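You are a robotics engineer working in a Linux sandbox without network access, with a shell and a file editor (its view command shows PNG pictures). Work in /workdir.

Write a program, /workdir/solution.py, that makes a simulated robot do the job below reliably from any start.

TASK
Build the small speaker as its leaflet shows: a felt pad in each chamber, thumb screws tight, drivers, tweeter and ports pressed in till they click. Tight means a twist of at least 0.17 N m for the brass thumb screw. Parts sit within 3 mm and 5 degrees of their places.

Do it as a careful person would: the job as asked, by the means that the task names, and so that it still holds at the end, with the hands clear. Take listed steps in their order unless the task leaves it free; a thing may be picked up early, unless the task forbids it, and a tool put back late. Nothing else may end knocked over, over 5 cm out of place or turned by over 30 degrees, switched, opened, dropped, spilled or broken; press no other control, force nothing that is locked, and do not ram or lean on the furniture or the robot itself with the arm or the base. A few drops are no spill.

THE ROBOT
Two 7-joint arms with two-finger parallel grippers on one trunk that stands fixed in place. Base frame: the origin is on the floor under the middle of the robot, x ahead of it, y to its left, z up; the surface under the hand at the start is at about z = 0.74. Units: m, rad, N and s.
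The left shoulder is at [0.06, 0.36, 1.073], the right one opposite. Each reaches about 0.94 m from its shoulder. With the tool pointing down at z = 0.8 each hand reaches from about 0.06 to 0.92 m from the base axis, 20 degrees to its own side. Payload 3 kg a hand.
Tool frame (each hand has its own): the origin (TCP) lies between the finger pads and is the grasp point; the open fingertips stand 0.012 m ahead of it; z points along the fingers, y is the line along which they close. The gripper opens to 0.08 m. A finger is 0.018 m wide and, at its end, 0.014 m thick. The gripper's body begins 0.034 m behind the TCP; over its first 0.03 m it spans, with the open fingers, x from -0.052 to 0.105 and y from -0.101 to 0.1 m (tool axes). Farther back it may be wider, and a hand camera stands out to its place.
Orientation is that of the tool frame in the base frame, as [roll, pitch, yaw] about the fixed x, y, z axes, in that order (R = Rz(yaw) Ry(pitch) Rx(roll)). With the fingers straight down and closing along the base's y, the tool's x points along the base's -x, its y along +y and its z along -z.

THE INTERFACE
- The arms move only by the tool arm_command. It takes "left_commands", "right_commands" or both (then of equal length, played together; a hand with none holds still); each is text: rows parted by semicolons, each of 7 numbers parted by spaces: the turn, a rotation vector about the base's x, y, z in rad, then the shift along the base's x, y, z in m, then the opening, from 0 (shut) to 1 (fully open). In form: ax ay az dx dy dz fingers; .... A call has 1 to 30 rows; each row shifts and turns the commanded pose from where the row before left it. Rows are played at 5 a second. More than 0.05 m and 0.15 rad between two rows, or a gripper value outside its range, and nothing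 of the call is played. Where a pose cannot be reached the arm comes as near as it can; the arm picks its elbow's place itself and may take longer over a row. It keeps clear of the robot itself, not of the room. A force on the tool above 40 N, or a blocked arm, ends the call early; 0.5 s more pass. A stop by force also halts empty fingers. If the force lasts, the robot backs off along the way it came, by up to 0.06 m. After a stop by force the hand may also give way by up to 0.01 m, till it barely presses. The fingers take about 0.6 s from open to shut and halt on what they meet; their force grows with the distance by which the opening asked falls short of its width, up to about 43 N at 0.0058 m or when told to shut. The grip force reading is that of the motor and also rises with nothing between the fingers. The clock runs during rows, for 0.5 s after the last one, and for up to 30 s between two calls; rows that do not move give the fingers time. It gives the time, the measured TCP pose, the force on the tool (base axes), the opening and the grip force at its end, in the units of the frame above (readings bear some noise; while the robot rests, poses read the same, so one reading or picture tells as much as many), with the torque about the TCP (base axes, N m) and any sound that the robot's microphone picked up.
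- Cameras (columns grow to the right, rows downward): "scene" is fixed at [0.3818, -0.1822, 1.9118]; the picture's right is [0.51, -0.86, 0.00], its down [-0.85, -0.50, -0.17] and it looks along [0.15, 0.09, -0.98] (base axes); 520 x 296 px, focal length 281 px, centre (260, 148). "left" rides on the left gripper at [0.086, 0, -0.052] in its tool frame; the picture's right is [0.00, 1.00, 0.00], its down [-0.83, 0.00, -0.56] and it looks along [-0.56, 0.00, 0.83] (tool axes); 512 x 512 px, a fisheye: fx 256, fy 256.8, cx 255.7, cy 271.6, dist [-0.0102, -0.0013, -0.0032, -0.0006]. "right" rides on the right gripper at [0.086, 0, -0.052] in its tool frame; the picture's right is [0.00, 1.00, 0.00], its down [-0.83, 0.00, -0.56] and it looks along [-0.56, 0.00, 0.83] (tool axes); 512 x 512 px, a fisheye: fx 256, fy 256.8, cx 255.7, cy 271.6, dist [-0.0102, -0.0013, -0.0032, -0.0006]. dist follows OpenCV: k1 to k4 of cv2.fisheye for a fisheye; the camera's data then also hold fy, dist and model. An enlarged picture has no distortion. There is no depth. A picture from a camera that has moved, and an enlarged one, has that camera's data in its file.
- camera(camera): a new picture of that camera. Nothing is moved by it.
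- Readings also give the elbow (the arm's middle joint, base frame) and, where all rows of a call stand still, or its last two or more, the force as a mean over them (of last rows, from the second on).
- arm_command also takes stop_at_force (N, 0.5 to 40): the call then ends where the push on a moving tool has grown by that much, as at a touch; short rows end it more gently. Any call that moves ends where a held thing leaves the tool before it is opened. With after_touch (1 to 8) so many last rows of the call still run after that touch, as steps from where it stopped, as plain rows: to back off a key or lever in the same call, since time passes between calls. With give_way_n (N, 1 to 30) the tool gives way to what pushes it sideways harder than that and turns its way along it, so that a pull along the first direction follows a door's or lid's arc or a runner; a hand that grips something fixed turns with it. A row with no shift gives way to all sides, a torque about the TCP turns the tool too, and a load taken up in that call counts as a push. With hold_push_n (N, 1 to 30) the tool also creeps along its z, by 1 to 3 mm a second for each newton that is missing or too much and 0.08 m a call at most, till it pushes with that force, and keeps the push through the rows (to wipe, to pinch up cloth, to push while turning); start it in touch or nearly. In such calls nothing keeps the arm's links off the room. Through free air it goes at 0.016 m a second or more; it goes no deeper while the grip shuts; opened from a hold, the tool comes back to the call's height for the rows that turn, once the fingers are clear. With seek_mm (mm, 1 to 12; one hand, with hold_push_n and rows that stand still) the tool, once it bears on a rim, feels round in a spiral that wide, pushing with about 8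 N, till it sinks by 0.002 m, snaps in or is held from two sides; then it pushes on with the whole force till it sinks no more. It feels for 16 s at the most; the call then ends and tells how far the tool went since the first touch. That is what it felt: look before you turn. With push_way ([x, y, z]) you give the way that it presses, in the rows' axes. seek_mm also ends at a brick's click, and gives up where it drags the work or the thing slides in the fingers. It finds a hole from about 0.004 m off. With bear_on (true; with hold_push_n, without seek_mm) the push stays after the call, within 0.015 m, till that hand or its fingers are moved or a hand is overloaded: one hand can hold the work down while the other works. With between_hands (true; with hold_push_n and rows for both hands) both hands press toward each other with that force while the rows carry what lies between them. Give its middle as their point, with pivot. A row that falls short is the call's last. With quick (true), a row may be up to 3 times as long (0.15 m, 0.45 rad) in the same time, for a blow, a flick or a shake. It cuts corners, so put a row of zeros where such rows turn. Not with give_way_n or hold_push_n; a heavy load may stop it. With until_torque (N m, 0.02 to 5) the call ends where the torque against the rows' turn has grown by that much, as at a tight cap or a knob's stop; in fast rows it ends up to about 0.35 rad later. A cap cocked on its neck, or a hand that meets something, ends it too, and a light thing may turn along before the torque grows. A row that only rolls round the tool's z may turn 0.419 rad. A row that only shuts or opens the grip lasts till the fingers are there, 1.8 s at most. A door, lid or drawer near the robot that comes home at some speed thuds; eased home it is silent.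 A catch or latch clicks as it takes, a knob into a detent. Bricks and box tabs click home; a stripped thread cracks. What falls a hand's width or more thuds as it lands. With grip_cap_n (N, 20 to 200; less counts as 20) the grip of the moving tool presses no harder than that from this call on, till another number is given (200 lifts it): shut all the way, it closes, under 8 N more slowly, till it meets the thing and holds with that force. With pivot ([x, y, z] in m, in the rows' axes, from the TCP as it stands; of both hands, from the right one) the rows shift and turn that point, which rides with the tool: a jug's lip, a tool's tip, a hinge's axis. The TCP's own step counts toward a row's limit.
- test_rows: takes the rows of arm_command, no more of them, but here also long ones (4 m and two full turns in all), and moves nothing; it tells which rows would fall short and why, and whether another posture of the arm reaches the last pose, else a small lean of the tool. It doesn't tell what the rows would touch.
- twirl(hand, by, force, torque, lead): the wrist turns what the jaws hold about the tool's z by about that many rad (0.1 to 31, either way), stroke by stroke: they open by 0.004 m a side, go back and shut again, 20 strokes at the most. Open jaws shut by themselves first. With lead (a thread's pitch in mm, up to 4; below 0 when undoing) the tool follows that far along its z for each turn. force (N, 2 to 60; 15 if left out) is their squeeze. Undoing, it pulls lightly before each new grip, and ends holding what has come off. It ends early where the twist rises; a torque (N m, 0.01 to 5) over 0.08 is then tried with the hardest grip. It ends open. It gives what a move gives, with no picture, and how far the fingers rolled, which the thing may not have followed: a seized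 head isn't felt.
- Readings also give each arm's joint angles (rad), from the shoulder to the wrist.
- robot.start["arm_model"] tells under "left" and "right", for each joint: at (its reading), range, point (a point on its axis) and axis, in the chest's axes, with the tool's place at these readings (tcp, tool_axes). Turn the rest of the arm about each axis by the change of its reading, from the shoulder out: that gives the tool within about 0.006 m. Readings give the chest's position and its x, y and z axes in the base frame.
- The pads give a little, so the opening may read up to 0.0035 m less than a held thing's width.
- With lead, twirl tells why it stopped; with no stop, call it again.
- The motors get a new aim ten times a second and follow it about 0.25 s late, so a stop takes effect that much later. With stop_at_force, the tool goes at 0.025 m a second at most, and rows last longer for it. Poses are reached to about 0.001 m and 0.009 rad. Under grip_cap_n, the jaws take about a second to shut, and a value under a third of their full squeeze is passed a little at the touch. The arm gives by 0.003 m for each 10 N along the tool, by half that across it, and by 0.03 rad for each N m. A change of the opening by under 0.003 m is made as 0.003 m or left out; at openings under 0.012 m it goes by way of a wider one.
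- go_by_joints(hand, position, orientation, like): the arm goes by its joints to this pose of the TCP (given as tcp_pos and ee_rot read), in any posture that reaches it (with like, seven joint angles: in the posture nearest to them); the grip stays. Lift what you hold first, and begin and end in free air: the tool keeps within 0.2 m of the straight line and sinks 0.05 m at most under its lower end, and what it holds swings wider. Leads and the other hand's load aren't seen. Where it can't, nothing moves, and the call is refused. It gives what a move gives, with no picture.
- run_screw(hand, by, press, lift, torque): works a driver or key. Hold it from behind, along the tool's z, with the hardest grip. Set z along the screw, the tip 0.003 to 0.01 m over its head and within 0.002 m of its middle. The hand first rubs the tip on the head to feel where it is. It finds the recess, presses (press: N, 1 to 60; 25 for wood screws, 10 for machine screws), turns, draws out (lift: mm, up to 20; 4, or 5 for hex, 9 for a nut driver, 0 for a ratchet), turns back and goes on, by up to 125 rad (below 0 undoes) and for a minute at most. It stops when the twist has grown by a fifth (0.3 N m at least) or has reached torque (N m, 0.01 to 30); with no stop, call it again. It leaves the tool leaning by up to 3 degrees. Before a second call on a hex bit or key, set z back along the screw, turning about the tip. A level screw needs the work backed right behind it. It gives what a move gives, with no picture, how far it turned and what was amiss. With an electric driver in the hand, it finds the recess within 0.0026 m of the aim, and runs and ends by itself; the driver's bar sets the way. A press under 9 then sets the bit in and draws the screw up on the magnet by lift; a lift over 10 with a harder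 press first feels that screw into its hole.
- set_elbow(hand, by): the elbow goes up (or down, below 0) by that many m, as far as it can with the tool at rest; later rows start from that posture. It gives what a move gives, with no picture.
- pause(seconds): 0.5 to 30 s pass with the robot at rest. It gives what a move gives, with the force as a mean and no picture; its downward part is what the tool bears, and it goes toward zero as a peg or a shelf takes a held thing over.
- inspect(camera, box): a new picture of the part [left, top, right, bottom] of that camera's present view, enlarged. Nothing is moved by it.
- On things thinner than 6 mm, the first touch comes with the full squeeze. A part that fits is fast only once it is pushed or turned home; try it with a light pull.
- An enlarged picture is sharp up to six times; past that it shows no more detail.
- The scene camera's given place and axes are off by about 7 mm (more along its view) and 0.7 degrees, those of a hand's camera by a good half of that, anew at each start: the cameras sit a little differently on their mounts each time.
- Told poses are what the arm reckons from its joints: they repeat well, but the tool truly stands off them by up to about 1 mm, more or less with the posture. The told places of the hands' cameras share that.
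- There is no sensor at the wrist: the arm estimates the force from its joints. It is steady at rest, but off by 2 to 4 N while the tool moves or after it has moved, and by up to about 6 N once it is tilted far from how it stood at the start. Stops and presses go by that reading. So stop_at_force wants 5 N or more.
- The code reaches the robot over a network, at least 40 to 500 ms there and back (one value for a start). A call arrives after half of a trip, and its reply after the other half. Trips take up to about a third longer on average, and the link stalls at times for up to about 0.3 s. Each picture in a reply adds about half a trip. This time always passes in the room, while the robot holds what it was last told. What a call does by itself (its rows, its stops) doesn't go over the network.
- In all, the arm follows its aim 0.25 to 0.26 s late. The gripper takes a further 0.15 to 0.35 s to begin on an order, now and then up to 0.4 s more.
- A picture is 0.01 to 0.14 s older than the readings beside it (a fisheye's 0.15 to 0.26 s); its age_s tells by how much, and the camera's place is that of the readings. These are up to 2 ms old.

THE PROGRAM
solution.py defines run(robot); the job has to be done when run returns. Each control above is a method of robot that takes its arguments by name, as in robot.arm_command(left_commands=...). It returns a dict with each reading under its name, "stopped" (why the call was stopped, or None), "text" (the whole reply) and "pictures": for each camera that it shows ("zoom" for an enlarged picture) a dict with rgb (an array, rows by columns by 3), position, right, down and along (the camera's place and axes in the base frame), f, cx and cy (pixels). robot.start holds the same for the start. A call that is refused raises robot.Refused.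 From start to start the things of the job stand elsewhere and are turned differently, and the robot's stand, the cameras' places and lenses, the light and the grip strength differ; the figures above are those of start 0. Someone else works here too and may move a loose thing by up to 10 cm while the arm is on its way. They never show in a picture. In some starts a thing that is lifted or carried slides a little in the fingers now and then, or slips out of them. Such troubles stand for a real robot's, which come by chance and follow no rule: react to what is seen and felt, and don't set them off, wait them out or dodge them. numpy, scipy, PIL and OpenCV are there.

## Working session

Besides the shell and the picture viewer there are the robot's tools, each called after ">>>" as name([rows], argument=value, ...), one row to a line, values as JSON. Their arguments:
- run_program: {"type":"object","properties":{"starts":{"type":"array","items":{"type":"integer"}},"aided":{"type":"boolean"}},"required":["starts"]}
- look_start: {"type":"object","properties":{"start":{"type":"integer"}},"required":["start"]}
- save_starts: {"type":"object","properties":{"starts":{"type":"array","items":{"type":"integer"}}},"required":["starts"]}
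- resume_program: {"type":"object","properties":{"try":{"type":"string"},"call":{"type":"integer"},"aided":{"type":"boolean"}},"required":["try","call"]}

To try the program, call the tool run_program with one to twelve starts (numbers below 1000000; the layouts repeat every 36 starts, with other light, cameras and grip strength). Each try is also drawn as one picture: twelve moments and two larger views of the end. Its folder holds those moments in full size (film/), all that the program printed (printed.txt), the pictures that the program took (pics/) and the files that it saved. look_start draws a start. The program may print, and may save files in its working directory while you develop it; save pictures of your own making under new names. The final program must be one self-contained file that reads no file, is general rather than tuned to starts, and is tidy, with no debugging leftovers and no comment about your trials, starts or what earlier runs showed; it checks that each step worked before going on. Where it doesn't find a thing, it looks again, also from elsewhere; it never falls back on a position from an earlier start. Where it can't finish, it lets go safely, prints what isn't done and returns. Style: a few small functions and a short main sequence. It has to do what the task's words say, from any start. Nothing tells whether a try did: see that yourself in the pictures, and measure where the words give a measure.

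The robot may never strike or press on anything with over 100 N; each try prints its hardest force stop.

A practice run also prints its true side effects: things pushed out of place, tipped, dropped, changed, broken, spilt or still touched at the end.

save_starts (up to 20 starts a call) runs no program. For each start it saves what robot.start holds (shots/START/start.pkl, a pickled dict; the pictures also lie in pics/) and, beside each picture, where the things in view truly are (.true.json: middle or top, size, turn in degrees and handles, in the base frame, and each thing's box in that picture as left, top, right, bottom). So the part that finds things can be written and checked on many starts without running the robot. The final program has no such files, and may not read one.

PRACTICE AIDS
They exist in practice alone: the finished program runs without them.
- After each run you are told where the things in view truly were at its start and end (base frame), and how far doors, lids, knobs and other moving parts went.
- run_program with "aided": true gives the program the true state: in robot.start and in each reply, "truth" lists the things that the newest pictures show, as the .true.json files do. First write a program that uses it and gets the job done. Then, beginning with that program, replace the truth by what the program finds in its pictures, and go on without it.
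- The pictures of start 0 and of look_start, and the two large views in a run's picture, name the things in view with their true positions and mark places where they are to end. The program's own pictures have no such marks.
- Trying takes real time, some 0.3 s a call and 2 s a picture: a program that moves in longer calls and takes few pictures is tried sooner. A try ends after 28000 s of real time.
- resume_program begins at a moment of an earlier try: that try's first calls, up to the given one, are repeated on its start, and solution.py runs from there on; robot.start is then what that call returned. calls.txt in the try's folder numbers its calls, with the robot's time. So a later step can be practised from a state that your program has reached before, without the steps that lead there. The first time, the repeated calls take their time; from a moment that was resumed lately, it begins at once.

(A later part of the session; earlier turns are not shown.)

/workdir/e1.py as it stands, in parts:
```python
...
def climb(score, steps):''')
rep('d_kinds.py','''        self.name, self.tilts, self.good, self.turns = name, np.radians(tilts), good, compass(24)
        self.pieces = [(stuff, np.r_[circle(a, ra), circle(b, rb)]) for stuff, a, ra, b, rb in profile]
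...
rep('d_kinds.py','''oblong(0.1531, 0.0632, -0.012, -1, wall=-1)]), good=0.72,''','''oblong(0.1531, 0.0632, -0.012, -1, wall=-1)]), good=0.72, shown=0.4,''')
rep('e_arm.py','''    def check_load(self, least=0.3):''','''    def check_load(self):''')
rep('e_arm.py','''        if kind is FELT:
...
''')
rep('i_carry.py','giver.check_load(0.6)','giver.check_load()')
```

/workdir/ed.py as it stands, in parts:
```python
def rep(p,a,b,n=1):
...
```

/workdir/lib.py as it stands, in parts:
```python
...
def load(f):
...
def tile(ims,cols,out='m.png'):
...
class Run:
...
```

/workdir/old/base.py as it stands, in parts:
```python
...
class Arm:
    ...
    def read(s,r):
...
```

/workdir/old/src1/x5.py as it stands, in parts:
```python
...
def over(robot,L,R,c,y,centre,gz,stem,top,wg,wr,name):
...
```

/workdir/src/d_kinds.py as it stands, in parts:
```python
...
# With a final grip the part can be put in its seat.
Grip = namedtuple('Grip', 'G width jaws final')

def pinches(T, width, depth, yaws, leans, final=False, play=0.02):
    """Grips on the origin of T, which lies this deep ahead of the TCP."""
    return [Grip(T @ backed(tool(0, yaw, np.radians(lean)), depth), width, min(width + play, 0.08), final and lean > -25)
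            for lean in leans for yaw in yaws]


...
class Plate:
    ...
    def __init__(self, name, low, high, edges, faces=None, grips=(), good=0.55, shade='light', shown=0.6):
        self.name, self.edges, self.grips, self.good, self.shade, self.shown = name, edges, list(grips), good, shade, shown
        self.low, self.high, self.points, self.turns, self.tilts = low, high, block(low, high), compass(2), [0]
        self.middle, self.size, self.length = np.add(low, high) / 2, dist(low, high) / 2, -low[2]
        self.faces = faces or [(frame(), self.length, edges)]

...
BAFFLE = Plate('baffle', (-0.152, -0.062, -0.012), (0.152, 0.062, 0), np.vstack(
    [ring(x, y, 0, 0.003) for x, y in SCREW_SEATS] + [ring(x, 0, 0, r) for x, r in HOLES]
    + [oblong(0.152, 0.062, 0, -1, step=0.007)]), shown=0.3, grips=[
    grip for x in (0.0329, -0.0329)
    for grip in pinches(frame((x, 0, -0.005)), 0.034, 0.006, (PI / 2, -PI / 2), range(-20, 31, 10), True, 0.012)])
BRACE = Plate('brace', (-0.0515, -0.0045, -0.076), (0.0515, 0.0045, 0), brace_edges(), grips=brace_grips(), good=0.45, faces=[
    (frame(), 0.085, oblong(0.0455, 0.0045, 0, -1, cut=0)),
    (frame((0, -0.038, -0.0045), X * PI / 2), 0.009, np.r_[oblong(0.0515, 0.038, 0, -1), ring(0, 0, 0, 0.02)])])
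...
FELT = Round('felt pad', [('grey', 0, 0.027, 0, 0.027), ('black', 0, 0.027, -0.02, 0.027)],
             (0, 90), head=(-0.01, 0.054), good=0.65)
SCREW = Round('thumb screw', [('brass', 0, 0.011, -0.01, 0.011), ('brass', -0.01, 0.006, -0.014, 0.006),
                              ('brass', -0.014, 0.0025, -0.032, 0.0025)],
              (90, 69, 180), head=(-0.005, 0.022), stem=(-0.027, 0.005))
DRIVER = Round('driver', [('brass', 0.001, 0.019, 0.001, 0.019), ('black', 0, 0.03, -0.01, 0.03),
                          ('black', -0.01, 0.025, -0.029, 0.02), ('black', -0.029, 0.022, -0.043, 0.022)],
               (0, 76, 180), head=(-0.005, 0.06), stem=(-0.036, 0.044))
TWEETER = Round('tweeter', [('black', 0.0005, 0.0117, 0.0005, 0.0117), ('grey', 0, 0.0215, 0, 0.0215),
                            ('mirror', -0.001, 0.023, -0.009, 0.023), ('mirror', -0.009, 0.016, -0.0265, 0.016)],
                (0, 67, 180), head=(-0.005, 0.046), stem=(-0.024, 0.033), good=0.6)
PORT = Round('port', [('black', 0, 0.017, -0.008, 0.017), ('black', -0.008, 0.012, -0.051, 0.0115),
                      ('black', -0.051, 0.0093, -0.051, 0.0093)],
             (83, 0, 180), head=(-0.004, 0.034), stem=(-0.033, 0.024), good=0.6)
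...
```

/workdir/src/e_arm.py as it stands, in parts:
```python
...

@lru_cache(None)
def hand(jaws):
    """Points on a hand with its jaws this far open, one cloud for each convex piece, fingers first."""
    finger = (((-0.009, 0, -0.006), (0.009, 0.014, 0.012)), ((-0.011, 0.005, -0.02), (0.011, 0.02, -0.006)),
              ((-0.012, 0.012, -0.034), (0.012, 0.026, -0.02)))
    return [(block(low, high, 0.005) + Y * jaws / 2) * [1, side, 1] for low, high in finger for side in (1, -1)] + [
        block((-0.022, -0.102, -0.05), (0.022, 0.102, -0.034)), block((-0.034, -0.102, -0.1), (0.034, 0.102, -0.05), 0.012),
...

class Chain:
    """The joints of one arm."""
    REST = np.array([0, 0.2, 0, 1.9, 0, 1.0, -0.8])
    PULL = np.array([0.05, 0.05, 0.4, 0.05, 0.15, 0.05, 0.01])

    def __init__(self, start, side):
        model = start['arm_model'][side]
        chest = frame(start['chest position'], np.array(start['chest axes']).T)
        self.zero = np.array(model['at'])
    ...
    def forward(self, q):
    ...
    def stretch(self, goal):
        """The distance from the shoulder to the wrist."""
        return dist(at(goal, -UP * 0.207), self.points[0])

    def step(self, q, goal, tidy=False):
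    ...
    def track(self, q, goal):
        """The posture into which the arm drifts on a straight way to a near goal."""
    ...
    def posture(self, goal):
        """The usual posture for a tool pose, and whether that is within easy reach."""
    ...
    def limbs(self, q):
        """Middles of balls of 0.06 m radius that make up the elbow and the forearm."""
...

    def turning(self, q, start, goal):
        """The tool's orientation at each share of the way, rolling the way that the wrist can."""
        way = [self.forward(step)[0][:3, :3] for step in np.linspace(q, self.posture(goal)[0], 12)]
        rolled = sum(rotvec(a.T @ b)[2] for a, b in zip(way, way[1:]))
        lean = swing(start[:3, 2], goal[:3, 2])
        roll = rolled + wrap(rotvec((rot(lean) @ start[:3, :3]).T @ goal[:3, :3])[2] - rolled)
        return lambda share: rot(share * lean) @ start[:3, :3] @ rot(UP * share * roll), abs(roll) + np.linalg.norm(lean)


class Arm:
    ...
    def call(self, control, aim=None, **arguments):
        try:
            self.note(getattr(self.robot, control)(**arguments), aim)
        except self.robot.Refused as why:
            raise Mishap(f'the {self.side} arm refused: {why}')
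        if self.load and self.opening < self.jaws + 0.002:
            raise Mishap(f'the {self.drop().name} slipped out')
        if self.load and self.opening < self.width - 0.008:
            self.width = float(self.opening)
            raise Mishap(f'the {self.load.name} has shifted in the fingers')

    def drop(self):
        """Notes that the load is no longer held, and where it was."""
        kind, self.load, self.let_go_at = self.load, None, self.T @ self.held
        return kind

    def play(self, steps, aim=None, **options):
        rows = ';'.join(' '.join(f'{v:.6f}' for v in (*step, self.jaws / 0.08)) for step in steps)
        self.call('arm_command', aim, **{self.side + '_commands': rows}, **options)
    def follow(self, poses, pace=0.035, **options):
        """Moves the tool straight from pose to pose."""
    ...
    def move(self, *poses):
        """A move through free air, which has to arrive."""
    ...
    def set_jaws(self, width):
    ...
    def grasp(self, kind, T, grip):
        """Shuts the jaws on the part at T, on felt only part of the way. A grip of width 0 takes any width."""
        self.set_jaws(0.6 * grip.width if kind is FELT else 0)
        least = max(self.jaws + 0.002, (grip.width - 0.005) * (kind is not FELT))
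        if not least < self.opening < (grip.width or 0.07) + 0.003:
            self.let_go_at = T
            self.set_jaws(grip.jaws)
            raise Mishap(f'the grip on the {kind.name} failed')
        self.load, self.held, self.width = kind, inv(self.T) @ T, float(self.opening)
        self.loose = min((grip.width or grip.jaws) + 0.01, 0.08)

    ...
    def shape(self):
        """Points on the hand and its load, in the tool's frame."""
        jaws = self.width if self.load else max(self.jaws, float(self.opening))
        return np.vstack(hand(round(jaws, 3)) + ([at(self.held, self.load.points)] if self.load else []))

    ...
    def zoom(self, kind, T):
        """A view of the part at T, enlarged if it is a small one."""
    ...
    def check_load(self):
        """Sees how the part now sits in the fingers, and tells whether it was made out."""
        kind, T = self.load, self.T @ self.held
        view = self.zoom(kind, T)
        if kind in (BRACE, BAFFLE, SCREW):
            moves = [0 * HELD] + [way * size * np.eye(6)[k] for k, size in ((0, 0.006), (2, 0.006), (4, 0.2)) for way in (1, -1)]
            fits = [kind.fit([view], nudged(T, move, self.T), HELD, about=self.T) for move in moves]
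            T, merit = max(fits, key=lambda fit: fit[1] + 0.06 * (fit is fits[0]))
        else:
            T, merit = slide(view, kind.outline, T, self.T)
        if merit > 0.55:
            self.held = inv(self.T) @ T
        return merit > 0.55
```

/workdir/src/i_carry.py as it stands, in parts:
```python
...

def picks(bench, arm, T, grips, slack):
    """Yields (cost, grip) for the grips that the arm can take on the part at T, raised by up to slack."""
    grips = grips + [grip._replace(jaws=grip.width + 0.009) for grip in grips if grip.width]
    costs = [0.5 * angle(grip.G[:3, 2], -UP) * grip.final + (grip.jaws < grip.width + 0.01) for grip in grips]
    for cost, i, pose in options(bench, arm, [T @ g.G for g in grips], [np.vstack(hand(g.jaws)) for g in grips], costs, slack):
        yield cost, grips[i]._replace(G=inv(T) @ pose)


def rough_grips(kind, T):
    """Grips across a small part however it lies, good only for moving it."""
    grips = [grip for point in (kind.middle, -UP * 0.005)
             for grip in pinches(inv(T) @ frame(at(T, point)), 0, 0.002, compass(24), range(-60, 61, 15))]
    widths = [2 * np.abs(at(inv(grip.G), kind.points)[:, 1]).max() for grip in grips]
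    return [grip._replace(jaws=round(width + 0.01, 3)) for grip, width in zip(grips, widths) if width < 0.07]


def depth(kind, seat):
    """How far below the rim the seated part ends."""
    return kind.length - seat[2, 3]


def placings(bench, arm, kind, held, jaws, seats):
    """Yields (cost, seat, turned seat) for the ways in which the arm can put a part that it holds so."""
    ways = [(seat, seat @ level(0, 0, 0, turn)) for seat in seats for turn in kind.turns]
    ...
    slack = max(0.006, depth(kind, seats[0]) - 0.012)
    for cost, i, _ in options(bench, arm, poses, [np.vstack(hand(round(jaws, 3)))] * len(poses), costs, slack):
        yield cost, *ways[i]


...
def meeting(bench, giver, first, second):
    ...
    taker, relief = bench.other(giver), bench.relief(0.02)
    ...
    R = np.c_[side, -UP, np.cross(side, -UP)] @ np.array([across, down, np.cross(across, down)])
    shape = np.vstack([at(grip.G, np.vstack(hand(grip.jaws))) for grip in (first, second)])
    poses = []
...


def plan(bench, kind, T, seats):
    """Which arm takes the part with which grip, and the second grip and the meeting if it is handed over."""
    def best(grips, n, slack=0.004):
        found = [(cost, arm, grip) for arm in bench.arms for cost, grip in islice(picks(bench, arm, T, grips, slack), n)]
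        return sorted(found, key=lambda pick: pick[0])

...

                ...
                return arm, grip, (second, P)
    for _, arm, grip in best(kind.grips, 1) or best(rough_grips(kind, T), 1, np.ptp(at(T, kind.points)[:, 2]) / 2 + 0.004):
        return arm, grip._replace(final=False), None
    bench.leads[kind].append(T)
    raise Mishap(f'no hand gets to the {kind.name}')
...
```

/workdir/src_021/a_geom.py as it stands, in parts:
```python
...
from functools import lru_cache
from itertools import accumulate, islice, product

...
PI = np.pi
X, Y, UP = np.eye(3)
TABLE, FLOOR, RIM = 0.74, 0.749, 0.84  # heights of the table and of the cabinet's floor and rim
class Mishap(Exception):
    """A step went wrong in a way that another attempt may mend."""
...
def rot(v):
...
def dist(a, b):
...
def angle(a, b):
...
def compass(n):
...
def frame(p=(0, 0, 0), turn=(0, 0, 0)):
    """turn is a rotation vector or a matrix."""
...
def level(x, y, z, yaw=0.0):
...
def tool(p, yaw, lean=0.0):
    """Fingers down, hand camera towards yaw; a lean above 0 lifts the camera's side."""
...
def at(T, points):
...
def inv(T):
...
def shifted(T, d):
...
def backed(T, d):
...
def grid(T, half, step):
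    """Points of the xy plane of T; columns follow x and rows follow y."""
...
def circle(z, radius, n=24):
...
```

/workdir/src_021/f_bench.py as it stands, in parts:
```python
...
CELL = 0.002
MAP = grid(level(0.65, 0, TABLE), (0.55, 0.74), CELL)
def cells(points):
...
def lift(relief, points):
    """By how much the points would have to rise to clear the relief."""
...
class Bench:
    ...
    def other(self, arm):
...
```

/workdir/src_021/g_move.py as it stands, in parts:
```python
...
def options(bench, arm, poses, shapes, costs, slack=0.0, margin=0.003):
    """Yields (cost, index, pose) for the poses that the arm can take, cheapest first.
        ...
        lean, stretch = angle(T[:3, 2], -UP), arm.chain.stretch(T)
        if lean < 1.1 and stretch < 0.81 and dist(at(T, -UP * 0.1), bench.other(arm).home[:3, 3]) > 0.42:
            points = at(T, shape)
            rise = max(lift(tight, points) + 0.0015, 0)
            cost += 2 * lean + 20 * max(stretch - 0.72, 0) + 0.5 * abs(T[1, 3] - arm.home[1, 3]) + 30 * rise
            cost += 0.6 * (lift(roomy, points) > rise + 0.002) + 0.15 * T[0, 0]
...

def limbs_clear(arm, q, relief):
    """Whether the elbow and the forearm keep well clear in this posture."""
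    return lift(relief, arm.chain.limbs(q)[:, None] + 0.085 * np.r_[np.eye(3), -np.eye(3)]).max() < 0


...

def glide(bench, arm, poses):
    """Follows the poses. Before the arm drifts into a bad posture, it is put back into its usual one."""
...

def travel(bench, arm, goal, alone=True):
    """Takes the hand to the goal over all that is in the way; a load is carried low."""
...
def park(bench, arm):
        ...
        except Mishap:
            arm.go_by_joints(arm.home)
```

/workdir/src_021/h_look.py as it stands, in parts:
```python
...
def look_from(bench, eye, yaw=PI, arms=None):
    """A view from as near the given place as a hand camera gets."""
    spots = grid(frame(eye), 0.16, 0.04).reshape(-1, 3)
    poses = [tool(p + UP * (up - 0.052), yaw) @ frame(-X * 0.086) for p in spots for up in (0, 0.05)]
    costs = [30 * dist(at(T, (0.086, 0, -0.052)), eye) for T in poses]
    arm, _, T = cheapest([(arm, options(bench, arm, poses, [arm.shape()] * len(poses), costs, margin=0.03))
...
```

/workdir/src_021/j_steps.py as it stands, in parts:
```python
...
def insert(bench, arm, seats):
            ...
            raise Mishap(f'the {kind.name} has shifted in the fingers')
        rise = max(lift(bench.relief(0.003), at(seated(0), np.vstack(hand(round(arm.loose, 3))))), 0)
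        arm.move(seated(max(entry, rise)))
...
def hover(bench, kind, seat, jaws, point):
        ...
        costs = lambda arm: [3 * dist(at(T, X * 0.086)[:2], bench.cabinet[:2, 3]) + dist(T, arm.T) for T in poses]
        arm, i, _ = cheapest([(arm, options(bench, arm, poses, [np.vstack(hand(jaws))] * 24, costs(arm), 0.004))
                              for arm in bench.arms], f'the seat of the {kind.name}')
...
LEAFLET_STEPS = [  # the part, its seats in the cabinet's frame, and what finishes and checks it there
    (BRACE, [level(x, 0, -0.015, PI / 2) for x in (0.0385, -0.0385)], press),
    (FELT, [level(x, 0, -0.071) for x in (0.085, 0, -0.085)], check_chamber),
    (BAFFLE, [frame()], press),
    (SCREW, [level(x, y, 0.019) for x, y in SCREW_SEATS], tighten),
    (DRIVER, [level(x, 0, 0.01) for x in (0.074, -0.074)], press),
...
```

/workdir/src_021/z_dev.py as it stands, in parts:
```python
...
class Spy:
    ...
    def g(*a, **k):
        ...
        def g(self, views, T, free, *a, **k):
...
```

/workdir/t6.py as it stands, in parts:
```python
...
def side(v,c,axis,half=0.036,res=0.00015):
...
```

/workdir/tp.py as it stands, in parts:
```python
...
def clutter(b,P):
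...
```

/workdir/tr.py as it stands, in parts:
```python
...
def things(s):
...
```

View /workdir/m.png

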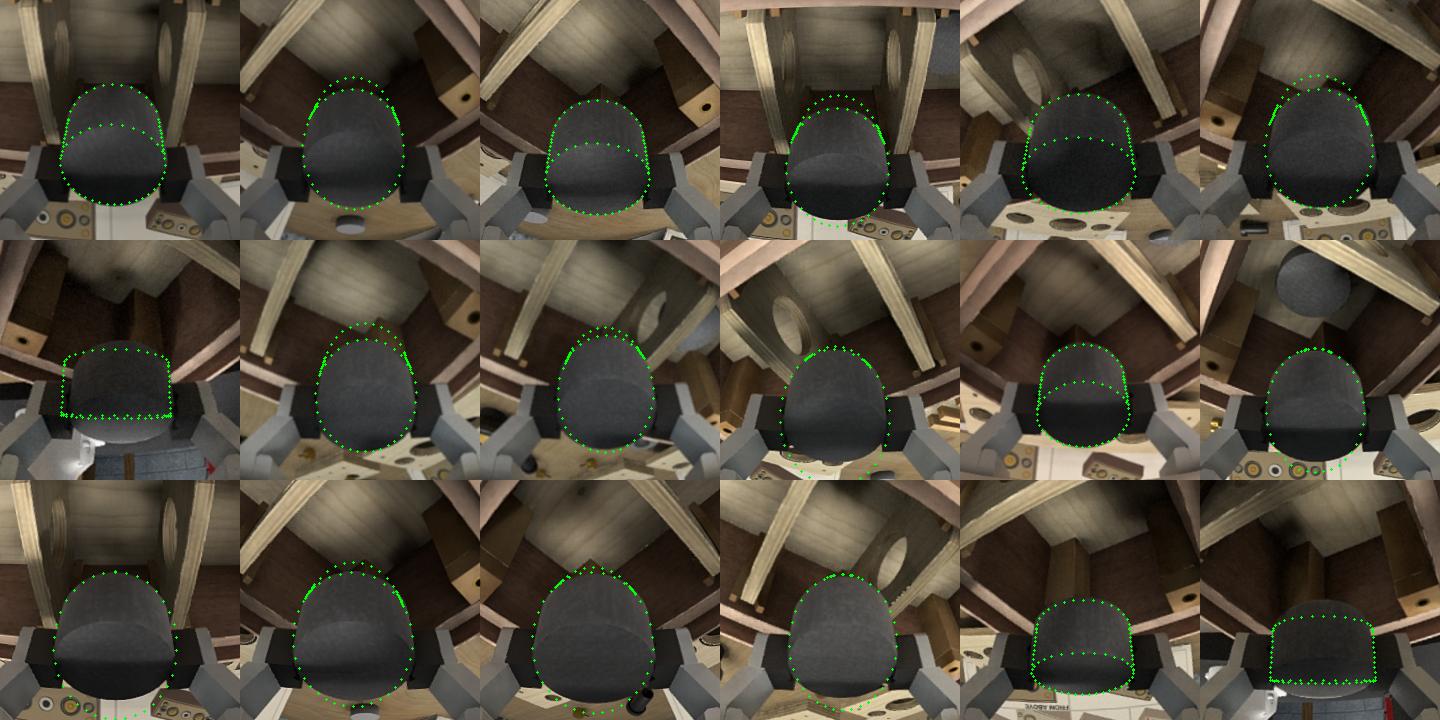

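```bash
cd /workdir; ls start0/pics shots/3/pics; python3 - <<'E'
import json,glob
d=json.load(open(glob.glob('shots/3/pics/*scene*.true.json')[0]))
print(type(d), d.keys() if isinstance(d,dict) else len(d))
L=d if isinstance(d,list) else d['things']
for t in L:
    if 'felt' in t['name'] or 'cabinet' in t['name']: print(t)
from PIL import Image
a=Image.open('start0/pics/000_left.png'); print(a.size); a.resize((1024,1024),Image.LANCZOS).save('m.png')
E
```

```text
shots/3/pics:
000_left.json
000_left.png
000_left.true.json
000_right.json
000_right.png
000_right.true.json
000_scene.json
000_scene.png
000_scene.true.json

start0/pics:
000_left.json
000_left.png
000_right.json
000_right.png
000_scene.json
000_scene.png
<class 'dict'> dict_keys(['time_s', 'things'])
{'name': 'small speaker cabinet', 'centre': [0.507, 0.142, 0.79], 'size': [0.32, 0.14, 0.1], 'yaw': 2.0, 'tilt': 0, 'foot_top_z': [0.74, 0.84], 'box': [182, 106, 269, 191]}
{'name': 'felt pad', 'centre': [0.7, 0.407, 0.75], 'size': [0.054, 0.054, 0.02], 'yaw': -94.0, 'tilt': 0, 'foot_top_z': [0.74, 0.76], 'box': [217, 75, 229, 87]}
{'name': 'felt pad', 'centre': [0.735, 0.249, 0.75], 'size': [0.054, 0.054, 0.02], 'yaw': 15.0, 'tilt': 0, 'foot_top_z': [0.74, 0.76], 'box': [246, 94, 259, 107]}
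{'name': 'felt pad', 'centre': [0.802, 0.343, 0.75], 'size': [0.054, 0.054, 0.02], 'yaw': 17.0, 'tilt': 0, 'foot_top_z': [0.74, 0.76], 'box': [243, 71, 256, 83]}
(512, 512)
```

View /workdir/m.png

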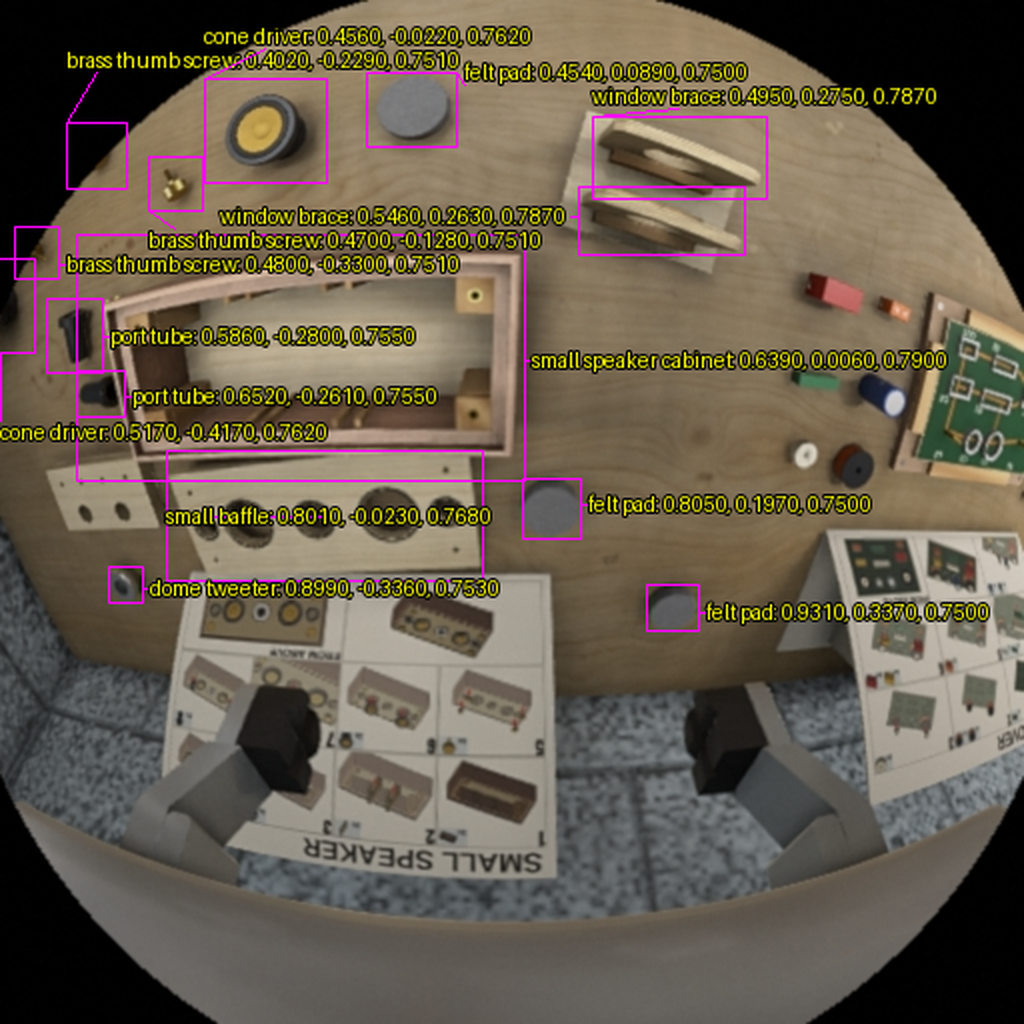

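```bash
cd /workdir; cat > e2.py <<'E'
from ed import rep
rep('e_arm.py','''        view = self.zoom(kind, T)
        if kind in (BRACE''','''        if kind is FELT:  # squashed out of shape, and with room to spare in its chamber
            return True
        view = self.zoom(kind, T)
        if kind in (BRACE''')
rep('e_arm.py','''        return dist(at(goal, -UP * 0.207), self.points[0])
''','''        x, y, z = at(inv(goal), self.points[0])
        return np.hypot(np.hypot(x, y) - 0.088, z + 0.207)
''')
rep('e_arm.py','''class Chain:''','''@lru_cache(None)
def whole_hand(jaws):
    return np.vstack(hand(jaws))


class Chain:''')
rep('e_arm.py','''    def turning(self, q, start, goal):''','''    def sound(self, q):
        """Whether no joint is at its end, and the upper arm is not twisted over."""
        return abs(q[2]) < 1.2 and (self.low - 0.1 < q).all() and (q < self.high + 0.1).all()

    def turning(self, q, start, goal):''')
rep('e_arm.py','''        self.set_jaws(0.6 * grip.width if kind is FELT else 0)
''','''        self.set_jaws(0.6 * (grip.width or grip.jaws - 0.009) if kind is FELT else 0)
''')
rep('e_arm.py','''            self.let_go_at = T
''','')
rep('e_arm.py','''        self.drop()
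        self.set_jaws(min(self.loose + more, 0.08))

    def go_by_joints(self, goal):
        """Takes the usual posture at the goal, in steps so small that the tool hardly strays."""
        usual, easy = self.chain.posture(goal)
        for left in range(int(np.abs(usual - self.q).max() / 0.6) + 1, 0, -1) if easy else ():
            self.call('go_by_joints', goal, hand=self.side, like=(self.q + (usual - self.q) / left).tolist(),
                      position=goal[:3, 3].tolist(), orientation=Rotation.from_matrix(goal[:3, :3]).as_euler('xyz').tolist())
''','''        self.drop()
        self.set_jaws(min(self.loose + more, 0.08))
        if self.opening < self.jaws - 0.004:  # the fingers would stay wedged in what stopped them
            self.set_jaws(float(self.opening) - 0.004)

    def go_by_joints(self, posture):
        """Turns the joints straight to the posture, in steps so small that the way is known."""
        for q in np.linspace(self.q, posture, int(np.abs(posture - self.q).max() / 0.6) + 2)[1:]:
            T = self.chain.forward(q)[0]
            self.call('go_by_joints', T, hand=self.side, like=q.tolist(), position=T[:3, 3].tolist(),
                      orientation=Rotation.from_matrix(T[:3, :3]).as_euler('xyz').tolist())
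''')
rep('e_arm.py','''        return np.vstack(hand(round(jaws, 3)) + ([''','''        return np.vstack([whole_hand(round(jaws, 3))] + ([''')
rep('g_move.py','''        if lean < 1.1 and stretch < 0.81 and''','''        if lean < 1.1 and stretch < 0.718 and''')
rep('g_move.py','20 * max(stretch - 0.72, 0)','20 * max(stretch - 0.635, 0)')
rep('g_move.py','''def limbs_clear(arm, q, relief):
    """Whether the elbow and the forearm keep well clear in this posture."""
    return lift(relief, arm.chain.limbs(q)[:, None] + 0.085 * np.r_[np.eye(3), -np.eye(3)]).max() < 0
''','''def limbs_clear(arm, q, relief, room=0.085):
    """Whether the elbow and the forearm keep well clear in this posture."""
    return lift(relief, arm.chain.limbs(q)[:, None] + room * np.r_[np.eye(3), -np.eye(3)]).max() < 0
''')
s=open('src/g_move.py').read()
a=s.index('def glide('); b=s.index('def travel(')
s=s[:a]+'''def change_posture(bench, arm, goal):
    """Goes by the joints to the usual posture at the goal, with the hand raised till the whole swing is clear."""
    bare, roomy, shape, q = bench.relief(0), bench.relief(0.015), arm.shape(), arm.q
    for up in np.arange(0, 0.28, 0.03):
        start = shifted(arm.aim, UP * up)
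        q, (usual, easy) = arm.chain.track(q, start), arm.chain.posture(shifted(goal, UP * up))
        if easy and all(limbs_clear(arm, step, bare, 0.07) and lift(roomy, at(arm.chain.forward(step)[0], shape)) < -0.01
                        for step in np.linspace(q, usual, 16)[1:]):
            arm.follow([start])
            return arm.go_by_joints(usual)
    raise Mishap(f'the {arm.side} arm has no room to turn')


def glide(bench, arm, poses):
    """Follows the poses. If the arm would drift into a bad posture, it is put into its usual one where that helps most."""
    relief = bench.relief(0)

    def drift(q, ahead):
        postures = islice(accumulate(ahead, arm.chain.track, initial=q), 1, None)
        return list(takewhile(lambda q: arm.chain.sound(q) and limbs_clear(arm, q, relief), postures))

    while len(poses) > 2 and len(postures := drift(arm.q, poses)) < len(poses):
        ways = []
        for n, q in enumerate((postures or [arm.q])[:len(poses) - 2], 1):
            usual, easy = arm.chain.posture(poses[n])
            crowded = dist(poses[n][:3, 3], bench.other(arm).p) < 0.25
            ways += [(-n - len(drift(usual, poses[n:])), crowded, dist(usual, q), n)] * int(easy)
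        if not ways:
            break
        n = min(ways)[-1]
        arm.move(*poses[:n])
        change_posture(bench, arm, poses[n])
        poses = poses[n:]
    arm.move(*poses)


'''+s[b:]
s=s.replace("            arm.go_by_joints(arm.home)","            change_posture(bench, arm, arm.home)")
open('src/g_move.py','w').write(s)
rep('a_geom.py','accumulate, islice, product','accumulate, islice, product, takewhile')
rep('h_look.py','''    spots = grid(frame(eye), 0.16, 0.04).reshape(-1, 3)
    poses = [tool(p + UP * (up - 0.052), yaw) @ frame(-X * 0.086) for p in spots for up in (0, 0.05)]
''','''    steps = (0, 0.04, -0.04, 0.08, -0.08, 0.12, -0.12, 0.17, -0.17, 0.22, -0.22, 0.28, -0.28, -0.35)
    poses = [tool(eye + (x, y, z - 0.052), yaw) @ frame(-X * 0.086) for x, y, z in product(steps, steps, (0, 0.05))]
''')
s=open('src/i_carry.py').read()
a=s.index('def rough_grips('); b=s.index('def depth(')
s=s[:a]+'''def rough_grips(kind):
    """Lists of grips that are good only for moving a small part: from all sides, ever nearer the fingers' ends, at last lengthwise."""
    leans, sideways = np.radians(range(0, 360, 10)), frame(kind.middle, X * PI / 2)
    lists = [[backed(tool(UP * z - rot(UP * yaw)[:, 0] * np.sin(lean) * short * (0.4 * width - 0.003), yaw, lean), 0.004)
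              for (z, width), yaw, lean in product(kind.holds, kind.turns, leans)] for short in (0, 0.5, 1)]
    lists.append([sideways @ backed(tool(0, yaw, lean), back) for yaw, lean, back in product((0, PI), leans, (0, 0.006))])
    for poses in lists:
        clouds = ((G, at(inv(G), kind.points)) for G in poses)
        spans = ((G, np.abs(P[(np.abs(P[:, 0]) < 0.018) & (P[:, 2] < 0.015), 1])) for G, P in clouds if P[:, 2].min() > -0.031)
        yield [Grip(G, 0, round(2 * span.max() + 0.009, 3), False) for G, span in spans if len(span)]


'''+s[b:]
open('src/i_carry.py','w').write(s)
rep('i_carry.py','[np.vstack(hand(g.jaws)) for g in grips]','[whole_hand(g.jaws) for g in grips]')
rep('i_carry.py','[np.vstack(hand(round(jaws, 3)))] * len(poses)','[whole_hand(round(jaws, 3))] * len(poses)')
rep('i_carry.py','at(grip.G, np.vstack(hand(grip.jaws)))','at(grip.G, whole_hand(grip.jaws))')
rep('j_steps.py','np.vstack(hand(round(arm.loose, 3)))','whole_hand(round(arm.loose, 3))')
rep('j_steps.py','[np.vstack(hand(jaws))] * 24','[whole_hand(jaws)] * 24')
rep('i_carry.py','''    for _, arm, grip in best(kind.grips, 1) or best(rough_grips(kind, T), 1, np.ptp(at(T, kind.points)[:, 2]) / 2 + 0.004):
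        return arm, grip._replace(final=False), None
''','''    for grips in chain([kind.grips], rough_grips(kind) if isinstance(kind, Round) else []):
        for _, arm, grip in best(grips, 1):
            return arm, grip._replace(final=False), None
''')
rep('i_carry.py','''    def best(grips, n, slack=0.004):
        found = [(cost, arm, grip) for arm in bench.arms for cost, grip in islice(picks(bench, arm, T, grips, slack), n)]''','''    def best(grips, n):
        found = [(cost, arm, grip) for arm in bench.arms for cost, grip in islice(picks(bench, arm, T, grips), n)]''')
rep('i_carry.py','''def picks(bench, arm, T, grips, slack):
    """Yields (cost, grip) for the grips that the arm can take on the part at T, raised by up to slack."""''','''def picks(bench, arm, T, grips):
    """Yields (cost, grip) for the grips that the arm can take on the part at T, if need be a little higher."""''')
rep('i_carry.py','for g in grips], costs, slack):','for g in grips], costs, 0.004):')
rep('a_geom.py','accumulate, islice','accumulate, chain, islice')
E
python3 e2.py; grep -n "chain" src/[a-w]*.py | grep -v "\.chain" ; cat > t50.py <<'E'
from lib import *
from tr import things
K={'felt pad':FELT,'brass thumb screw':SCREW,'cone driver':DRIVER,'dome tweeter':TWEETER,'port tube':PORT,'small baffle':BAFFLE}
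SEATS={k:s for k,s,_ in LEAFLET_STEPS}
def pose(t):
    k=K[t['name']]
    if t['tilt']>45: T=level(*t['centre'],np.radians(t['yaw']+180))@frame(turn=Y*np.radians(t['tilt']))@frame(-k.middle); return shifted(T,UP*(TABLE-at(T,k.points)[:,2].min()))
    return level(*t['centre'],np.radians(t['yaw']))@frame(-k.middle)
def bench_of(s):
    d=[x for x in sorted(glob.glob(f'runs/0[12]*_start{s}')) if glob.glob(x+'/state_[0-9]*.pkl')][-1]
    return Run(int(d[5:8]),s).at(0)
def tell(b,k,T):
    b=copy(b); b.clutter=b.clutter.copy(); b.leads=dict(b.leads); b.leads[k]=[]; b.leads[BRACE]=[]
    if k not in (FELT,): b.leads[BAFFLE]=[]; b.closed=k is not BAFFLE
    b.clutter[np.linalg.norm(MAP[...,:2]-at(T,k.middle)[:2],axis=2)<min(k.size,.04)+0.018]=False
    t0=time.time()
    try: arm,g,ps=plan(b,k,T,SEATS[k])
    except Mishap: return 'NONE'
    P=T@g.G; hold=at(inv(g.G),k.middle)*1000
    return f"{arm.side[0]} {'final' if g.final else 'pass' if ps else 'rough' if not g.width else 'relay'} lean{np.degrees(angle(P[:3,2],-UP)):.0f} w{arm.chain.stretch(P):.3f}"+(f" jaws{g.jaws} mid{hold.round().astype(int).tolist()} {time.time()-t0:.0f}s" if not g.width else '')
if __name__=='__main__':
  for s in map(int,sys.argv[1:]):
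    b=bench_of(s); out=[]
    for t in things(s):
        if t['name'] in K:
            c=np.array(t['centre']); r=min(np.hypot(c[0]-.06,c[1]-y) for y in(.36,-.36)); res=tell(b,K[t['name']],pose(t))
            if r>0.79 or res[2:6] not in ('fina','pass'): out.append(f"{t['name'].split()[-1]} r{r:.3f} yaw{t['yaw']:.0f}: {res}")
    print(s,' | '.join(out),flush=True)
E
(python3 t50.py 0 1 2 3 4 5 7 > o1.txt &  python3 t50.py 6 8 9 10 12 13 > o2.txt; wait); cat o1.txt o2.txt
```

```text
src/a_geom.py:12:from itertools import accumulate, chain, islice, product, takewhile
src/i_carry.py:85:    for grips in chain([kind.grips], rough_grips(kind) if isinstance(kind, Round) else []):
0 pad r0.871 yaw17: l final lean30 w0.712 | baffle r0.814 yaw-87: r final lean10 w0.689 | screw r0.537 yaw0: l relay lean40 w0.627 | tweeter r0.839 yaw17: r final lean20 w0.698 | tube r0.600 yaw-165: r rough lean15 w0.534 jaws0.033 mid[-8, -1, 6] 1s
1 pad r0.793 yaw-62: l final lean10 w0.682 | pad r0.811 yaw-42: l final lean10 w0.702 | baffle r0.848 yaw-88: NONE | tube r0.819 yaw-70: r relay lean33 w0.701
2 screw r0.530 yaw96: r rough lean0 w0.452 jaws0.031 mid[-11, 0, 4] 1s
3 tube r0.815 yaw3: r rough lean20 w0.669 jaws0.043 mid[-19, 0, 16] 1s
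4 pad r0.836 yaw-74: l final lean20 w0.712 | screw r0.682 yaw-27: NONE | tube r0.761 yaw81: r rough lean27 w0.694 jaws0.043 mid[-13, -1, 26] 1s
5 screw r0.795 yaw18: r rough lean10 w0.674 jaws0.031 mid[-11, 0, 6] 1s | screw r0.763 yaw-63: r rough lean10 w0.652 jaws0.041 mid[0, 0, 6] 1s | tube r0.688 yaw-16: r rough lean15 w0.616 jaws0.043 mid[-20, 1, 15] 1s
7 pad r0.834 yaw-61: l final lean20 w0.713 | tube r0.519 yaw-174: r rough lean32 w0.461 jaws0.043 mid[17, -1, 22] 1s
6 pad r0.809 yaw-161: l final lean20 w0.711 | screw r0.665 yaw156: r rough lean10 w0.617 jaws0.031 mid[-11, 0, 6] 1s | screw r0.449 yaw-13: r relay lean40 w0.317 | screw r0.664 yaw15: r rough lean0 w0.597 jaws0.031 mid[11, 0, 4] 1s | tube r0.798 yaw-2: r relay lean33 w0.617
8 screw r0.823 yaw-31: r pass lean15 w0.714 | screw r0.568 yaw40: NONE
9 pad r0.853 yaw45: l rough lean30 w0.686 jaws0.063 mid[7, 0, 11] 1s | baffle r0.797 yaw-92: l final lean0 w0.705 | screw r0.831 yaw-58: r relay lean30 w0.715 | screw r0.806 yaw77: r rough lean20 w0.675 jaws0.041 mid[0, 0, 6] 2s | driver r0.835 yaw-21: r final lean20 w0.691
10 pad r0.859 yaw-53: NONE | screw r0.799 yaw-126: r pass lean0 w0.713 | screw r0.480 yaw77: r rough lean18 w0.366 jaws0.031 mid[-12, 0, 9] 2s | screw r0.528 yaw2: r rough lean0 w0.464 jaws0.031 mid[11, 0, 4] 1s
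12 tweeter r0.796 yaw155: r final lean10 w0.683 | tube r0.888 yaw105: NONE
13 screw r0.633 yaw29: r relay lean30 w0.507 | screw r0.591 yaw48: r rough lean10 w0.536 jaws0.041 mid[0, 0, 6] 1s | tube r0.805 yaw38: r rough lean13 w0.672 jaws0.043 mid[-20, 0, 11] 1s | tube r0.716 yaw155: r rough lean23 w0.643 jaws0.043 mid[24, 1, 14] 1s
```

```bash
cd /workdir; cat > t51.py <<'E'
from t50 import *
ims=[]
for a in sys.argv[1:]:
    s,name,r0=a.split(','); s=int(s); b=bench_of(s)
    t=min([t for t in things(s) if name in t['name']],key=lambda t:abs(min(np.hypot(t['centre'][0]-.06,t['centre'][1]-y) for y in(.36,-.36))-float(r0)))
    T=pose(t); k=K[t['name']]; R=b.relief(0); im=cv2.applyColorMap(((R-.74)*1600).clip(0,255).astype(np.uint8),cv2.COLORMAP_VIRIDIS)[...,::-1].copy()
    im=cv2.resize(im,None,fx=3,fy=3,interpolation=0)
    for u in things(s):
        if u['name'] in K:
            for p in ((at(pose(u),K[u['name']].points)[:,:2]-MAP[0,0,:2])/CELL*3+1).astype(int): cv2.circle(im,tuple(p.tolist()),0,(255,0,0) if u is t or u==t else (255,255,255))
    c=cells(np.array(t['centre']))*3; im=cv2.copyMakeBorder(im,250,250,250,250,0)[c[1]:c[1]+500,c[0]:c[0]+500]
    ims.append(np.ascontiguousarray(im.transpose(1,0,2)[::-1,::-1])); print(a,t['centre'],t['yaw'])
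tile(ims,3)
E
python3 t51.py 1,baffle,.848 4,screw,.682 8,screw,.568 10,felt,.859 12,port,.888 9,felt,.853
```

```text
1,baffle,.848 [0.848, 0.047, 0.768] -88.0
4,screw,.682 [0.708, -0.146, 0.751] -27.0
8,screw,.568 [0.506, -0.009, 0.751] 40.0
10,felt,.859 [0.908, 0.222, 0.75] -53.0
12,port,.888 [0.938, -0.225, 0.755] 105.0
9,felt,.853 [0.913, 0.358, 0.75] 45.0
```

View /workdir/m.png

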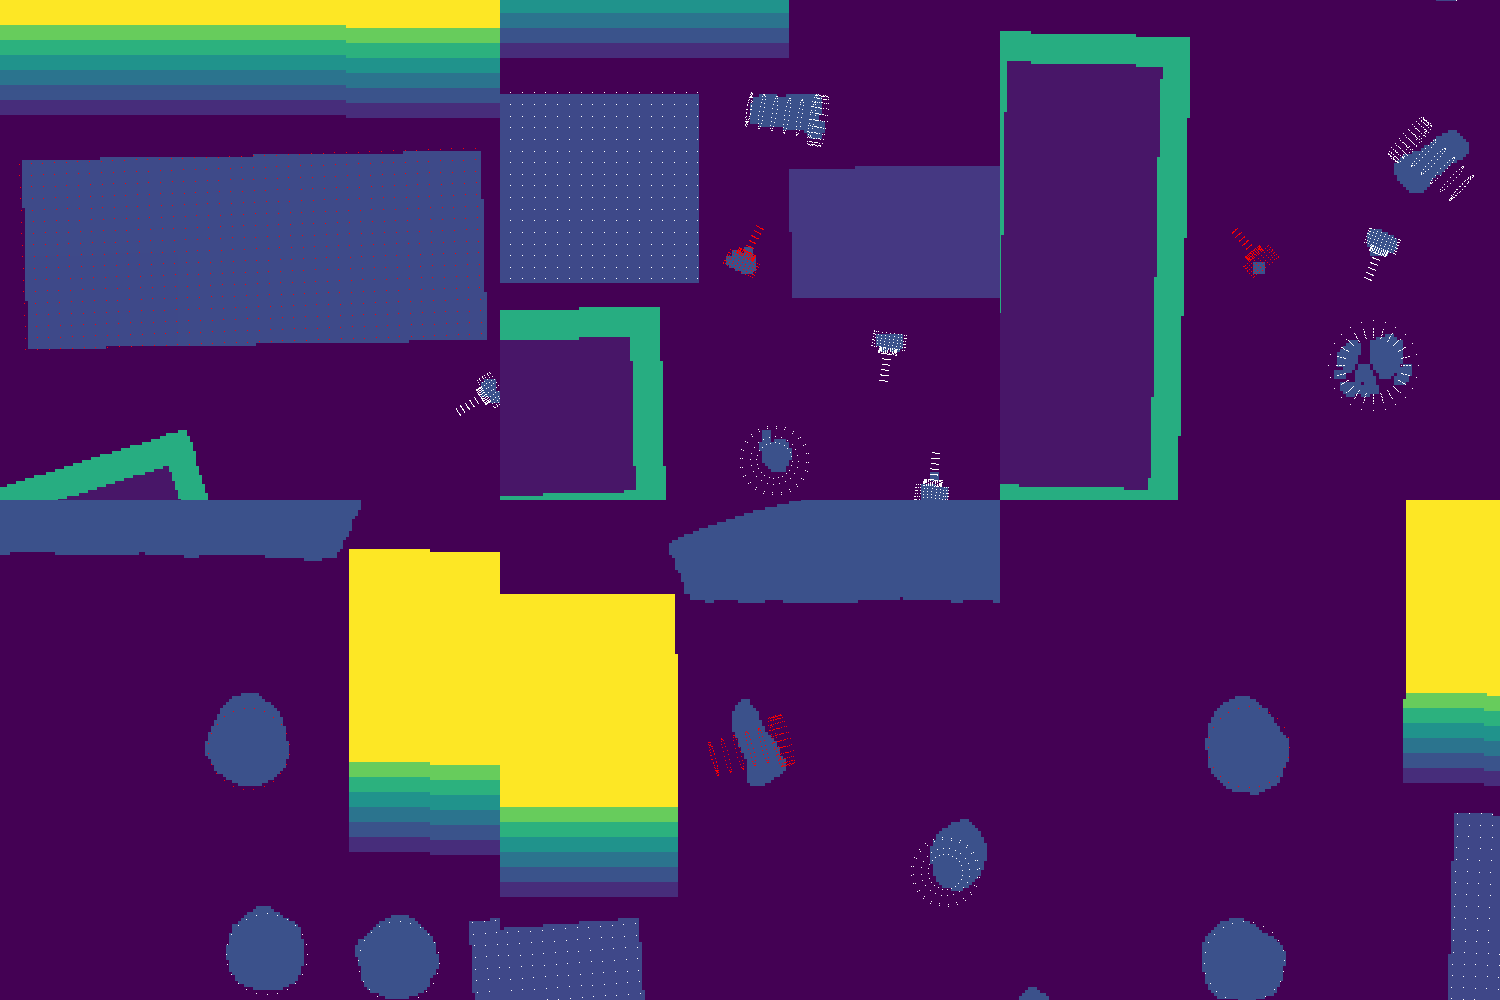

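```bash
cd /workdir; cat > e3.py <<'E'
from ed import rep
s=open('src/i_carry.py').read()
a=s.index('def rough_grips('); b=s.index('def depth(')
s=s[:a]+'''def rough_grips(kind, T):
    """Grips on a small part from all sides, good only for moving it. Skew ones and those that barely reach it cost more."""
    leans = [0 * X] + [rot(UP * way)[0] * np.radians(lean) for way in compass(12) for lean in (12, 22, 32, 42, 52)]
    grips = []
    for lean, yaw, (z, width), short in product(leans, compass(24), kind.holds, (0, 0.5, 1)):
        R = T[:3, :3].T @ rot(lean) @ tool(0, yaw)[:3, :3]
        G = backed(frame(UP * z - R[:, 2] * [1, 1, 0] * short * (0.4 * width - 0.003), R), 0.003)
        x, y, z = at(inv(G), kind.points).T
        jaws = round(2 * np.abs(y[(np.abs(x) < 0.018) & (z < 0.015)]).max(initial=0) + 0.009, 3)
        if z.min() > -0.031 and 0.01 < jaws <= 0.08:
            grips.append(Grip(G, 0, jaws, False, 4 * abs(R[2, 1]) + 1.5 * short))
    return grips


'''+s[b:]
open('src/i_carry.py','w').write(s)
rep('i_carry.py','''    for grips in chain([kind.grips], rough_grips(kind) if isinstance(kind, Round) else []):
        for _, arm, grip in best(grips, 1):
            return arm, grip._replace(final=False), None
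''','''    for _, arm, grip in best(kind.grips, 1) or best(rough_grips(kind, T), 1):
        return arm, grip._replace(final=False), None
''')
rep('a_geom.py','accumulate, chain, islice','accumulate, islice')
rep('d_kinds.py',"Grip = namedtuple('Grip', 'G width jaws final')","Grip = namedtuple('Grip', 'G width jaws final cost')")
rep('d_kinds.py','''    return [Grip(T @ backed(tool(0, yaw, np.radians(lean)), depth), width, min(width + play, 0.08), final and lean > -25)
            for lean in leans for yaw in yaws]''','''    return [Grip(T @ backed(tool(0, yaw, np.radians(lean)), depth), width, min(width + play, 0.08),
                 final and lean > -25, final * 0.009 * (180 - abs(lean)) * (lean > -25)) for lean in leans for yaw in yaws]''')
rep('d_kinds.py','''        self.middle, self.size, self.length = np.add''','''        self.holds = []
        self.middle, self.size, self.length = np.add''')
rep('i_carry.py','''    grips = grips + [grip._replace(jaws=grip.width + 0.009) for grip in grips if grip.width]
    costs = [0.5 * angle(grip.G[:3, 2], -UP) * grip.final + (grip.jaws < grip.width + 0.01) for grip in grips]
    for cost, i, pose in options(bench, arm, [T @ g.G for g in grips], [whole_hand(g.jaws) for g in grips], costs, 0.004):
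''','''    grips = grips + [g._replace(jaws=g.width + 0.009, cost=g.cost + 1) for g in grips if g.width]
    poses, shapes, costs = [T @ g.G for g in grips], [whole_hand(g.jaws) for g in grips], [g.cost for g in grips]
    for cost, i, pose in options(bench, arm, poses, shapes, costs, 0.004):
''')
rep('d_kinds.py','''final * 0.009 * (180 - abs(lean)) * (lean > -25))''','''final * abs(lean) / 115)''')
E
python3 e3.py; cat > t52.py <<'E'
from t50 import *
b=bench_of(1); t=[t for t in things(1) if 'baffle' in t['name']][0]; T=pose(t); b.leads[BAFFLE]=[]; R=b.relief(0.003)
for arm in b.arms:
  for x in (0.0329,-0.0329):
    for yaw in (PI/2,-PI/2):
      out=[]
      for lean in range(-30,41,5):
        P=T@backed(tool((x,0,-0.005),yaw,np.radians(lean)),0.006); w=arm.chain.stretch(P)
        if w<0.718:
            L=[lift(R,at(P,p)) for p in hand(0.046)]; out.append(f"{lean}:w{w:.3f},{np.argmax(L)}:{max(L)*1000:.0f}")
      print(arm.side,P[1,3].round(2),' '.join(out))
E
python3 t52.py; (python3 t50.py 0 4 8 10 > o1.txt &  python3 t50.py 5 9 12 13 > o2.txt; wait); cat o1.txt o2.txt
```

```text
left 0.01 25:w0.714,1:4 30:w0.705,1:4 35:w0.698,1:5 40:w0.693,0:5
left 0.01 -30:w0.705,0:4 -25:w0.714,0:4
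left 0.08 15:w0.709,0:3 20:w0.697,0:3 25:w0.686,11:11 30:w0.678,11:21 35:w0.671,11:33 40:w0.665,11:44
left 0.08 -30:w0.678,10:88 -25:w0.686,10:78 -20:w0.697,10:67 -15:w0.709,10:57
right 0.01 30:w0.716,1:4 35:w0.708,1:5 40:w0.703,0:5
right 0.01 -30:w0.716,0:4
right 0.08 
right 0.08 
0 pad r0.871 yaw17: l final lean30 w0.712 | baffle r0.814 yaw-87: r final lean10 w0.689 | screw r0.537 yaw0: l relay lean40 w0.627 | tweeter r0.839 yaw17: r final lean20 w0.698 | tube r0.600 yaw-165: r rough lean12 w0.512 jaws0.033 mid[-7, 0, 6] 3s
4 pad r0.836 yaw-74: l final lean20 w0.712 | screw r0.682 yaw-27: r rough lean0 w0.597 jaws0.035 mid[9, -6, 3] 3s | tube r0.761 yaw81: r rough lean12 w0.649 jaws0.076 mid[6, -4, 2] 2s
8 screw r0.823 yaw-31: r pass lean15 w0.714 | screw r0.568 yaw40: r rough lean12 w0.460 jaws0.04 mid[-8, -7, 7] 6s
10 pad r0.859 yaw-53: NONE | screw r0.799 yaw-126: r pass lean0 w0.713 | screw r0.480 yaw77: r rough lean0 w0.408 jaws0.052 mid[-10, -5, 3] 3s | screw r0.528 yaw2: r rough lean0 w0.464 jaws0.032 mid[11, 0, 3] 4s
5 screw r0.795 yaw18: r rough lean12 w0.670 jaws0.031 mid[-10, 0, 8] 2s | screw r0.763 yaw-63: r rough lean12 w0.658 jaws0.039 mid[-9, -6, 6] 3s | tube r0.688 yaw-16: r rough lean0 w0.592 jaws0.044 mid[-21, 5, 6] 3s
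9 pad r0.853 yaw45: l rough lean22 w0.716 jaws0.063 mid[-2, 0, 7] 2s | baffle r0.797 yaw-92: l final lean0 w0.705 | screw r0.831 yaw-58: r relay lean30 w0.715 | screw r0.806 yaw77: r rough lean12 w0.684 jaws0.034 mid[-9, 6, 7] 2s | driver r0.835 yaw-21: r final lean20 w0.691
12 tweeter r0.796 yaw155: r final lean10 w0.683 | tube r0.888 yaw105: NONE
13 screw r0.633 yaw29: r relay lean30 w0.507 | screw r0.591 yaw48: r rough lean0 w0.507 jaws0.033 mid[-10, -5, 3] 5s | tube r0.805 yaw38: r rough lean12 w0.672 jaws0.044 mid[-20, -2, 10] 2s | tube r0.716 yaw155: r rough lean0 w0.654 jaws0.048 mid[19, 9, 6] 2s
```

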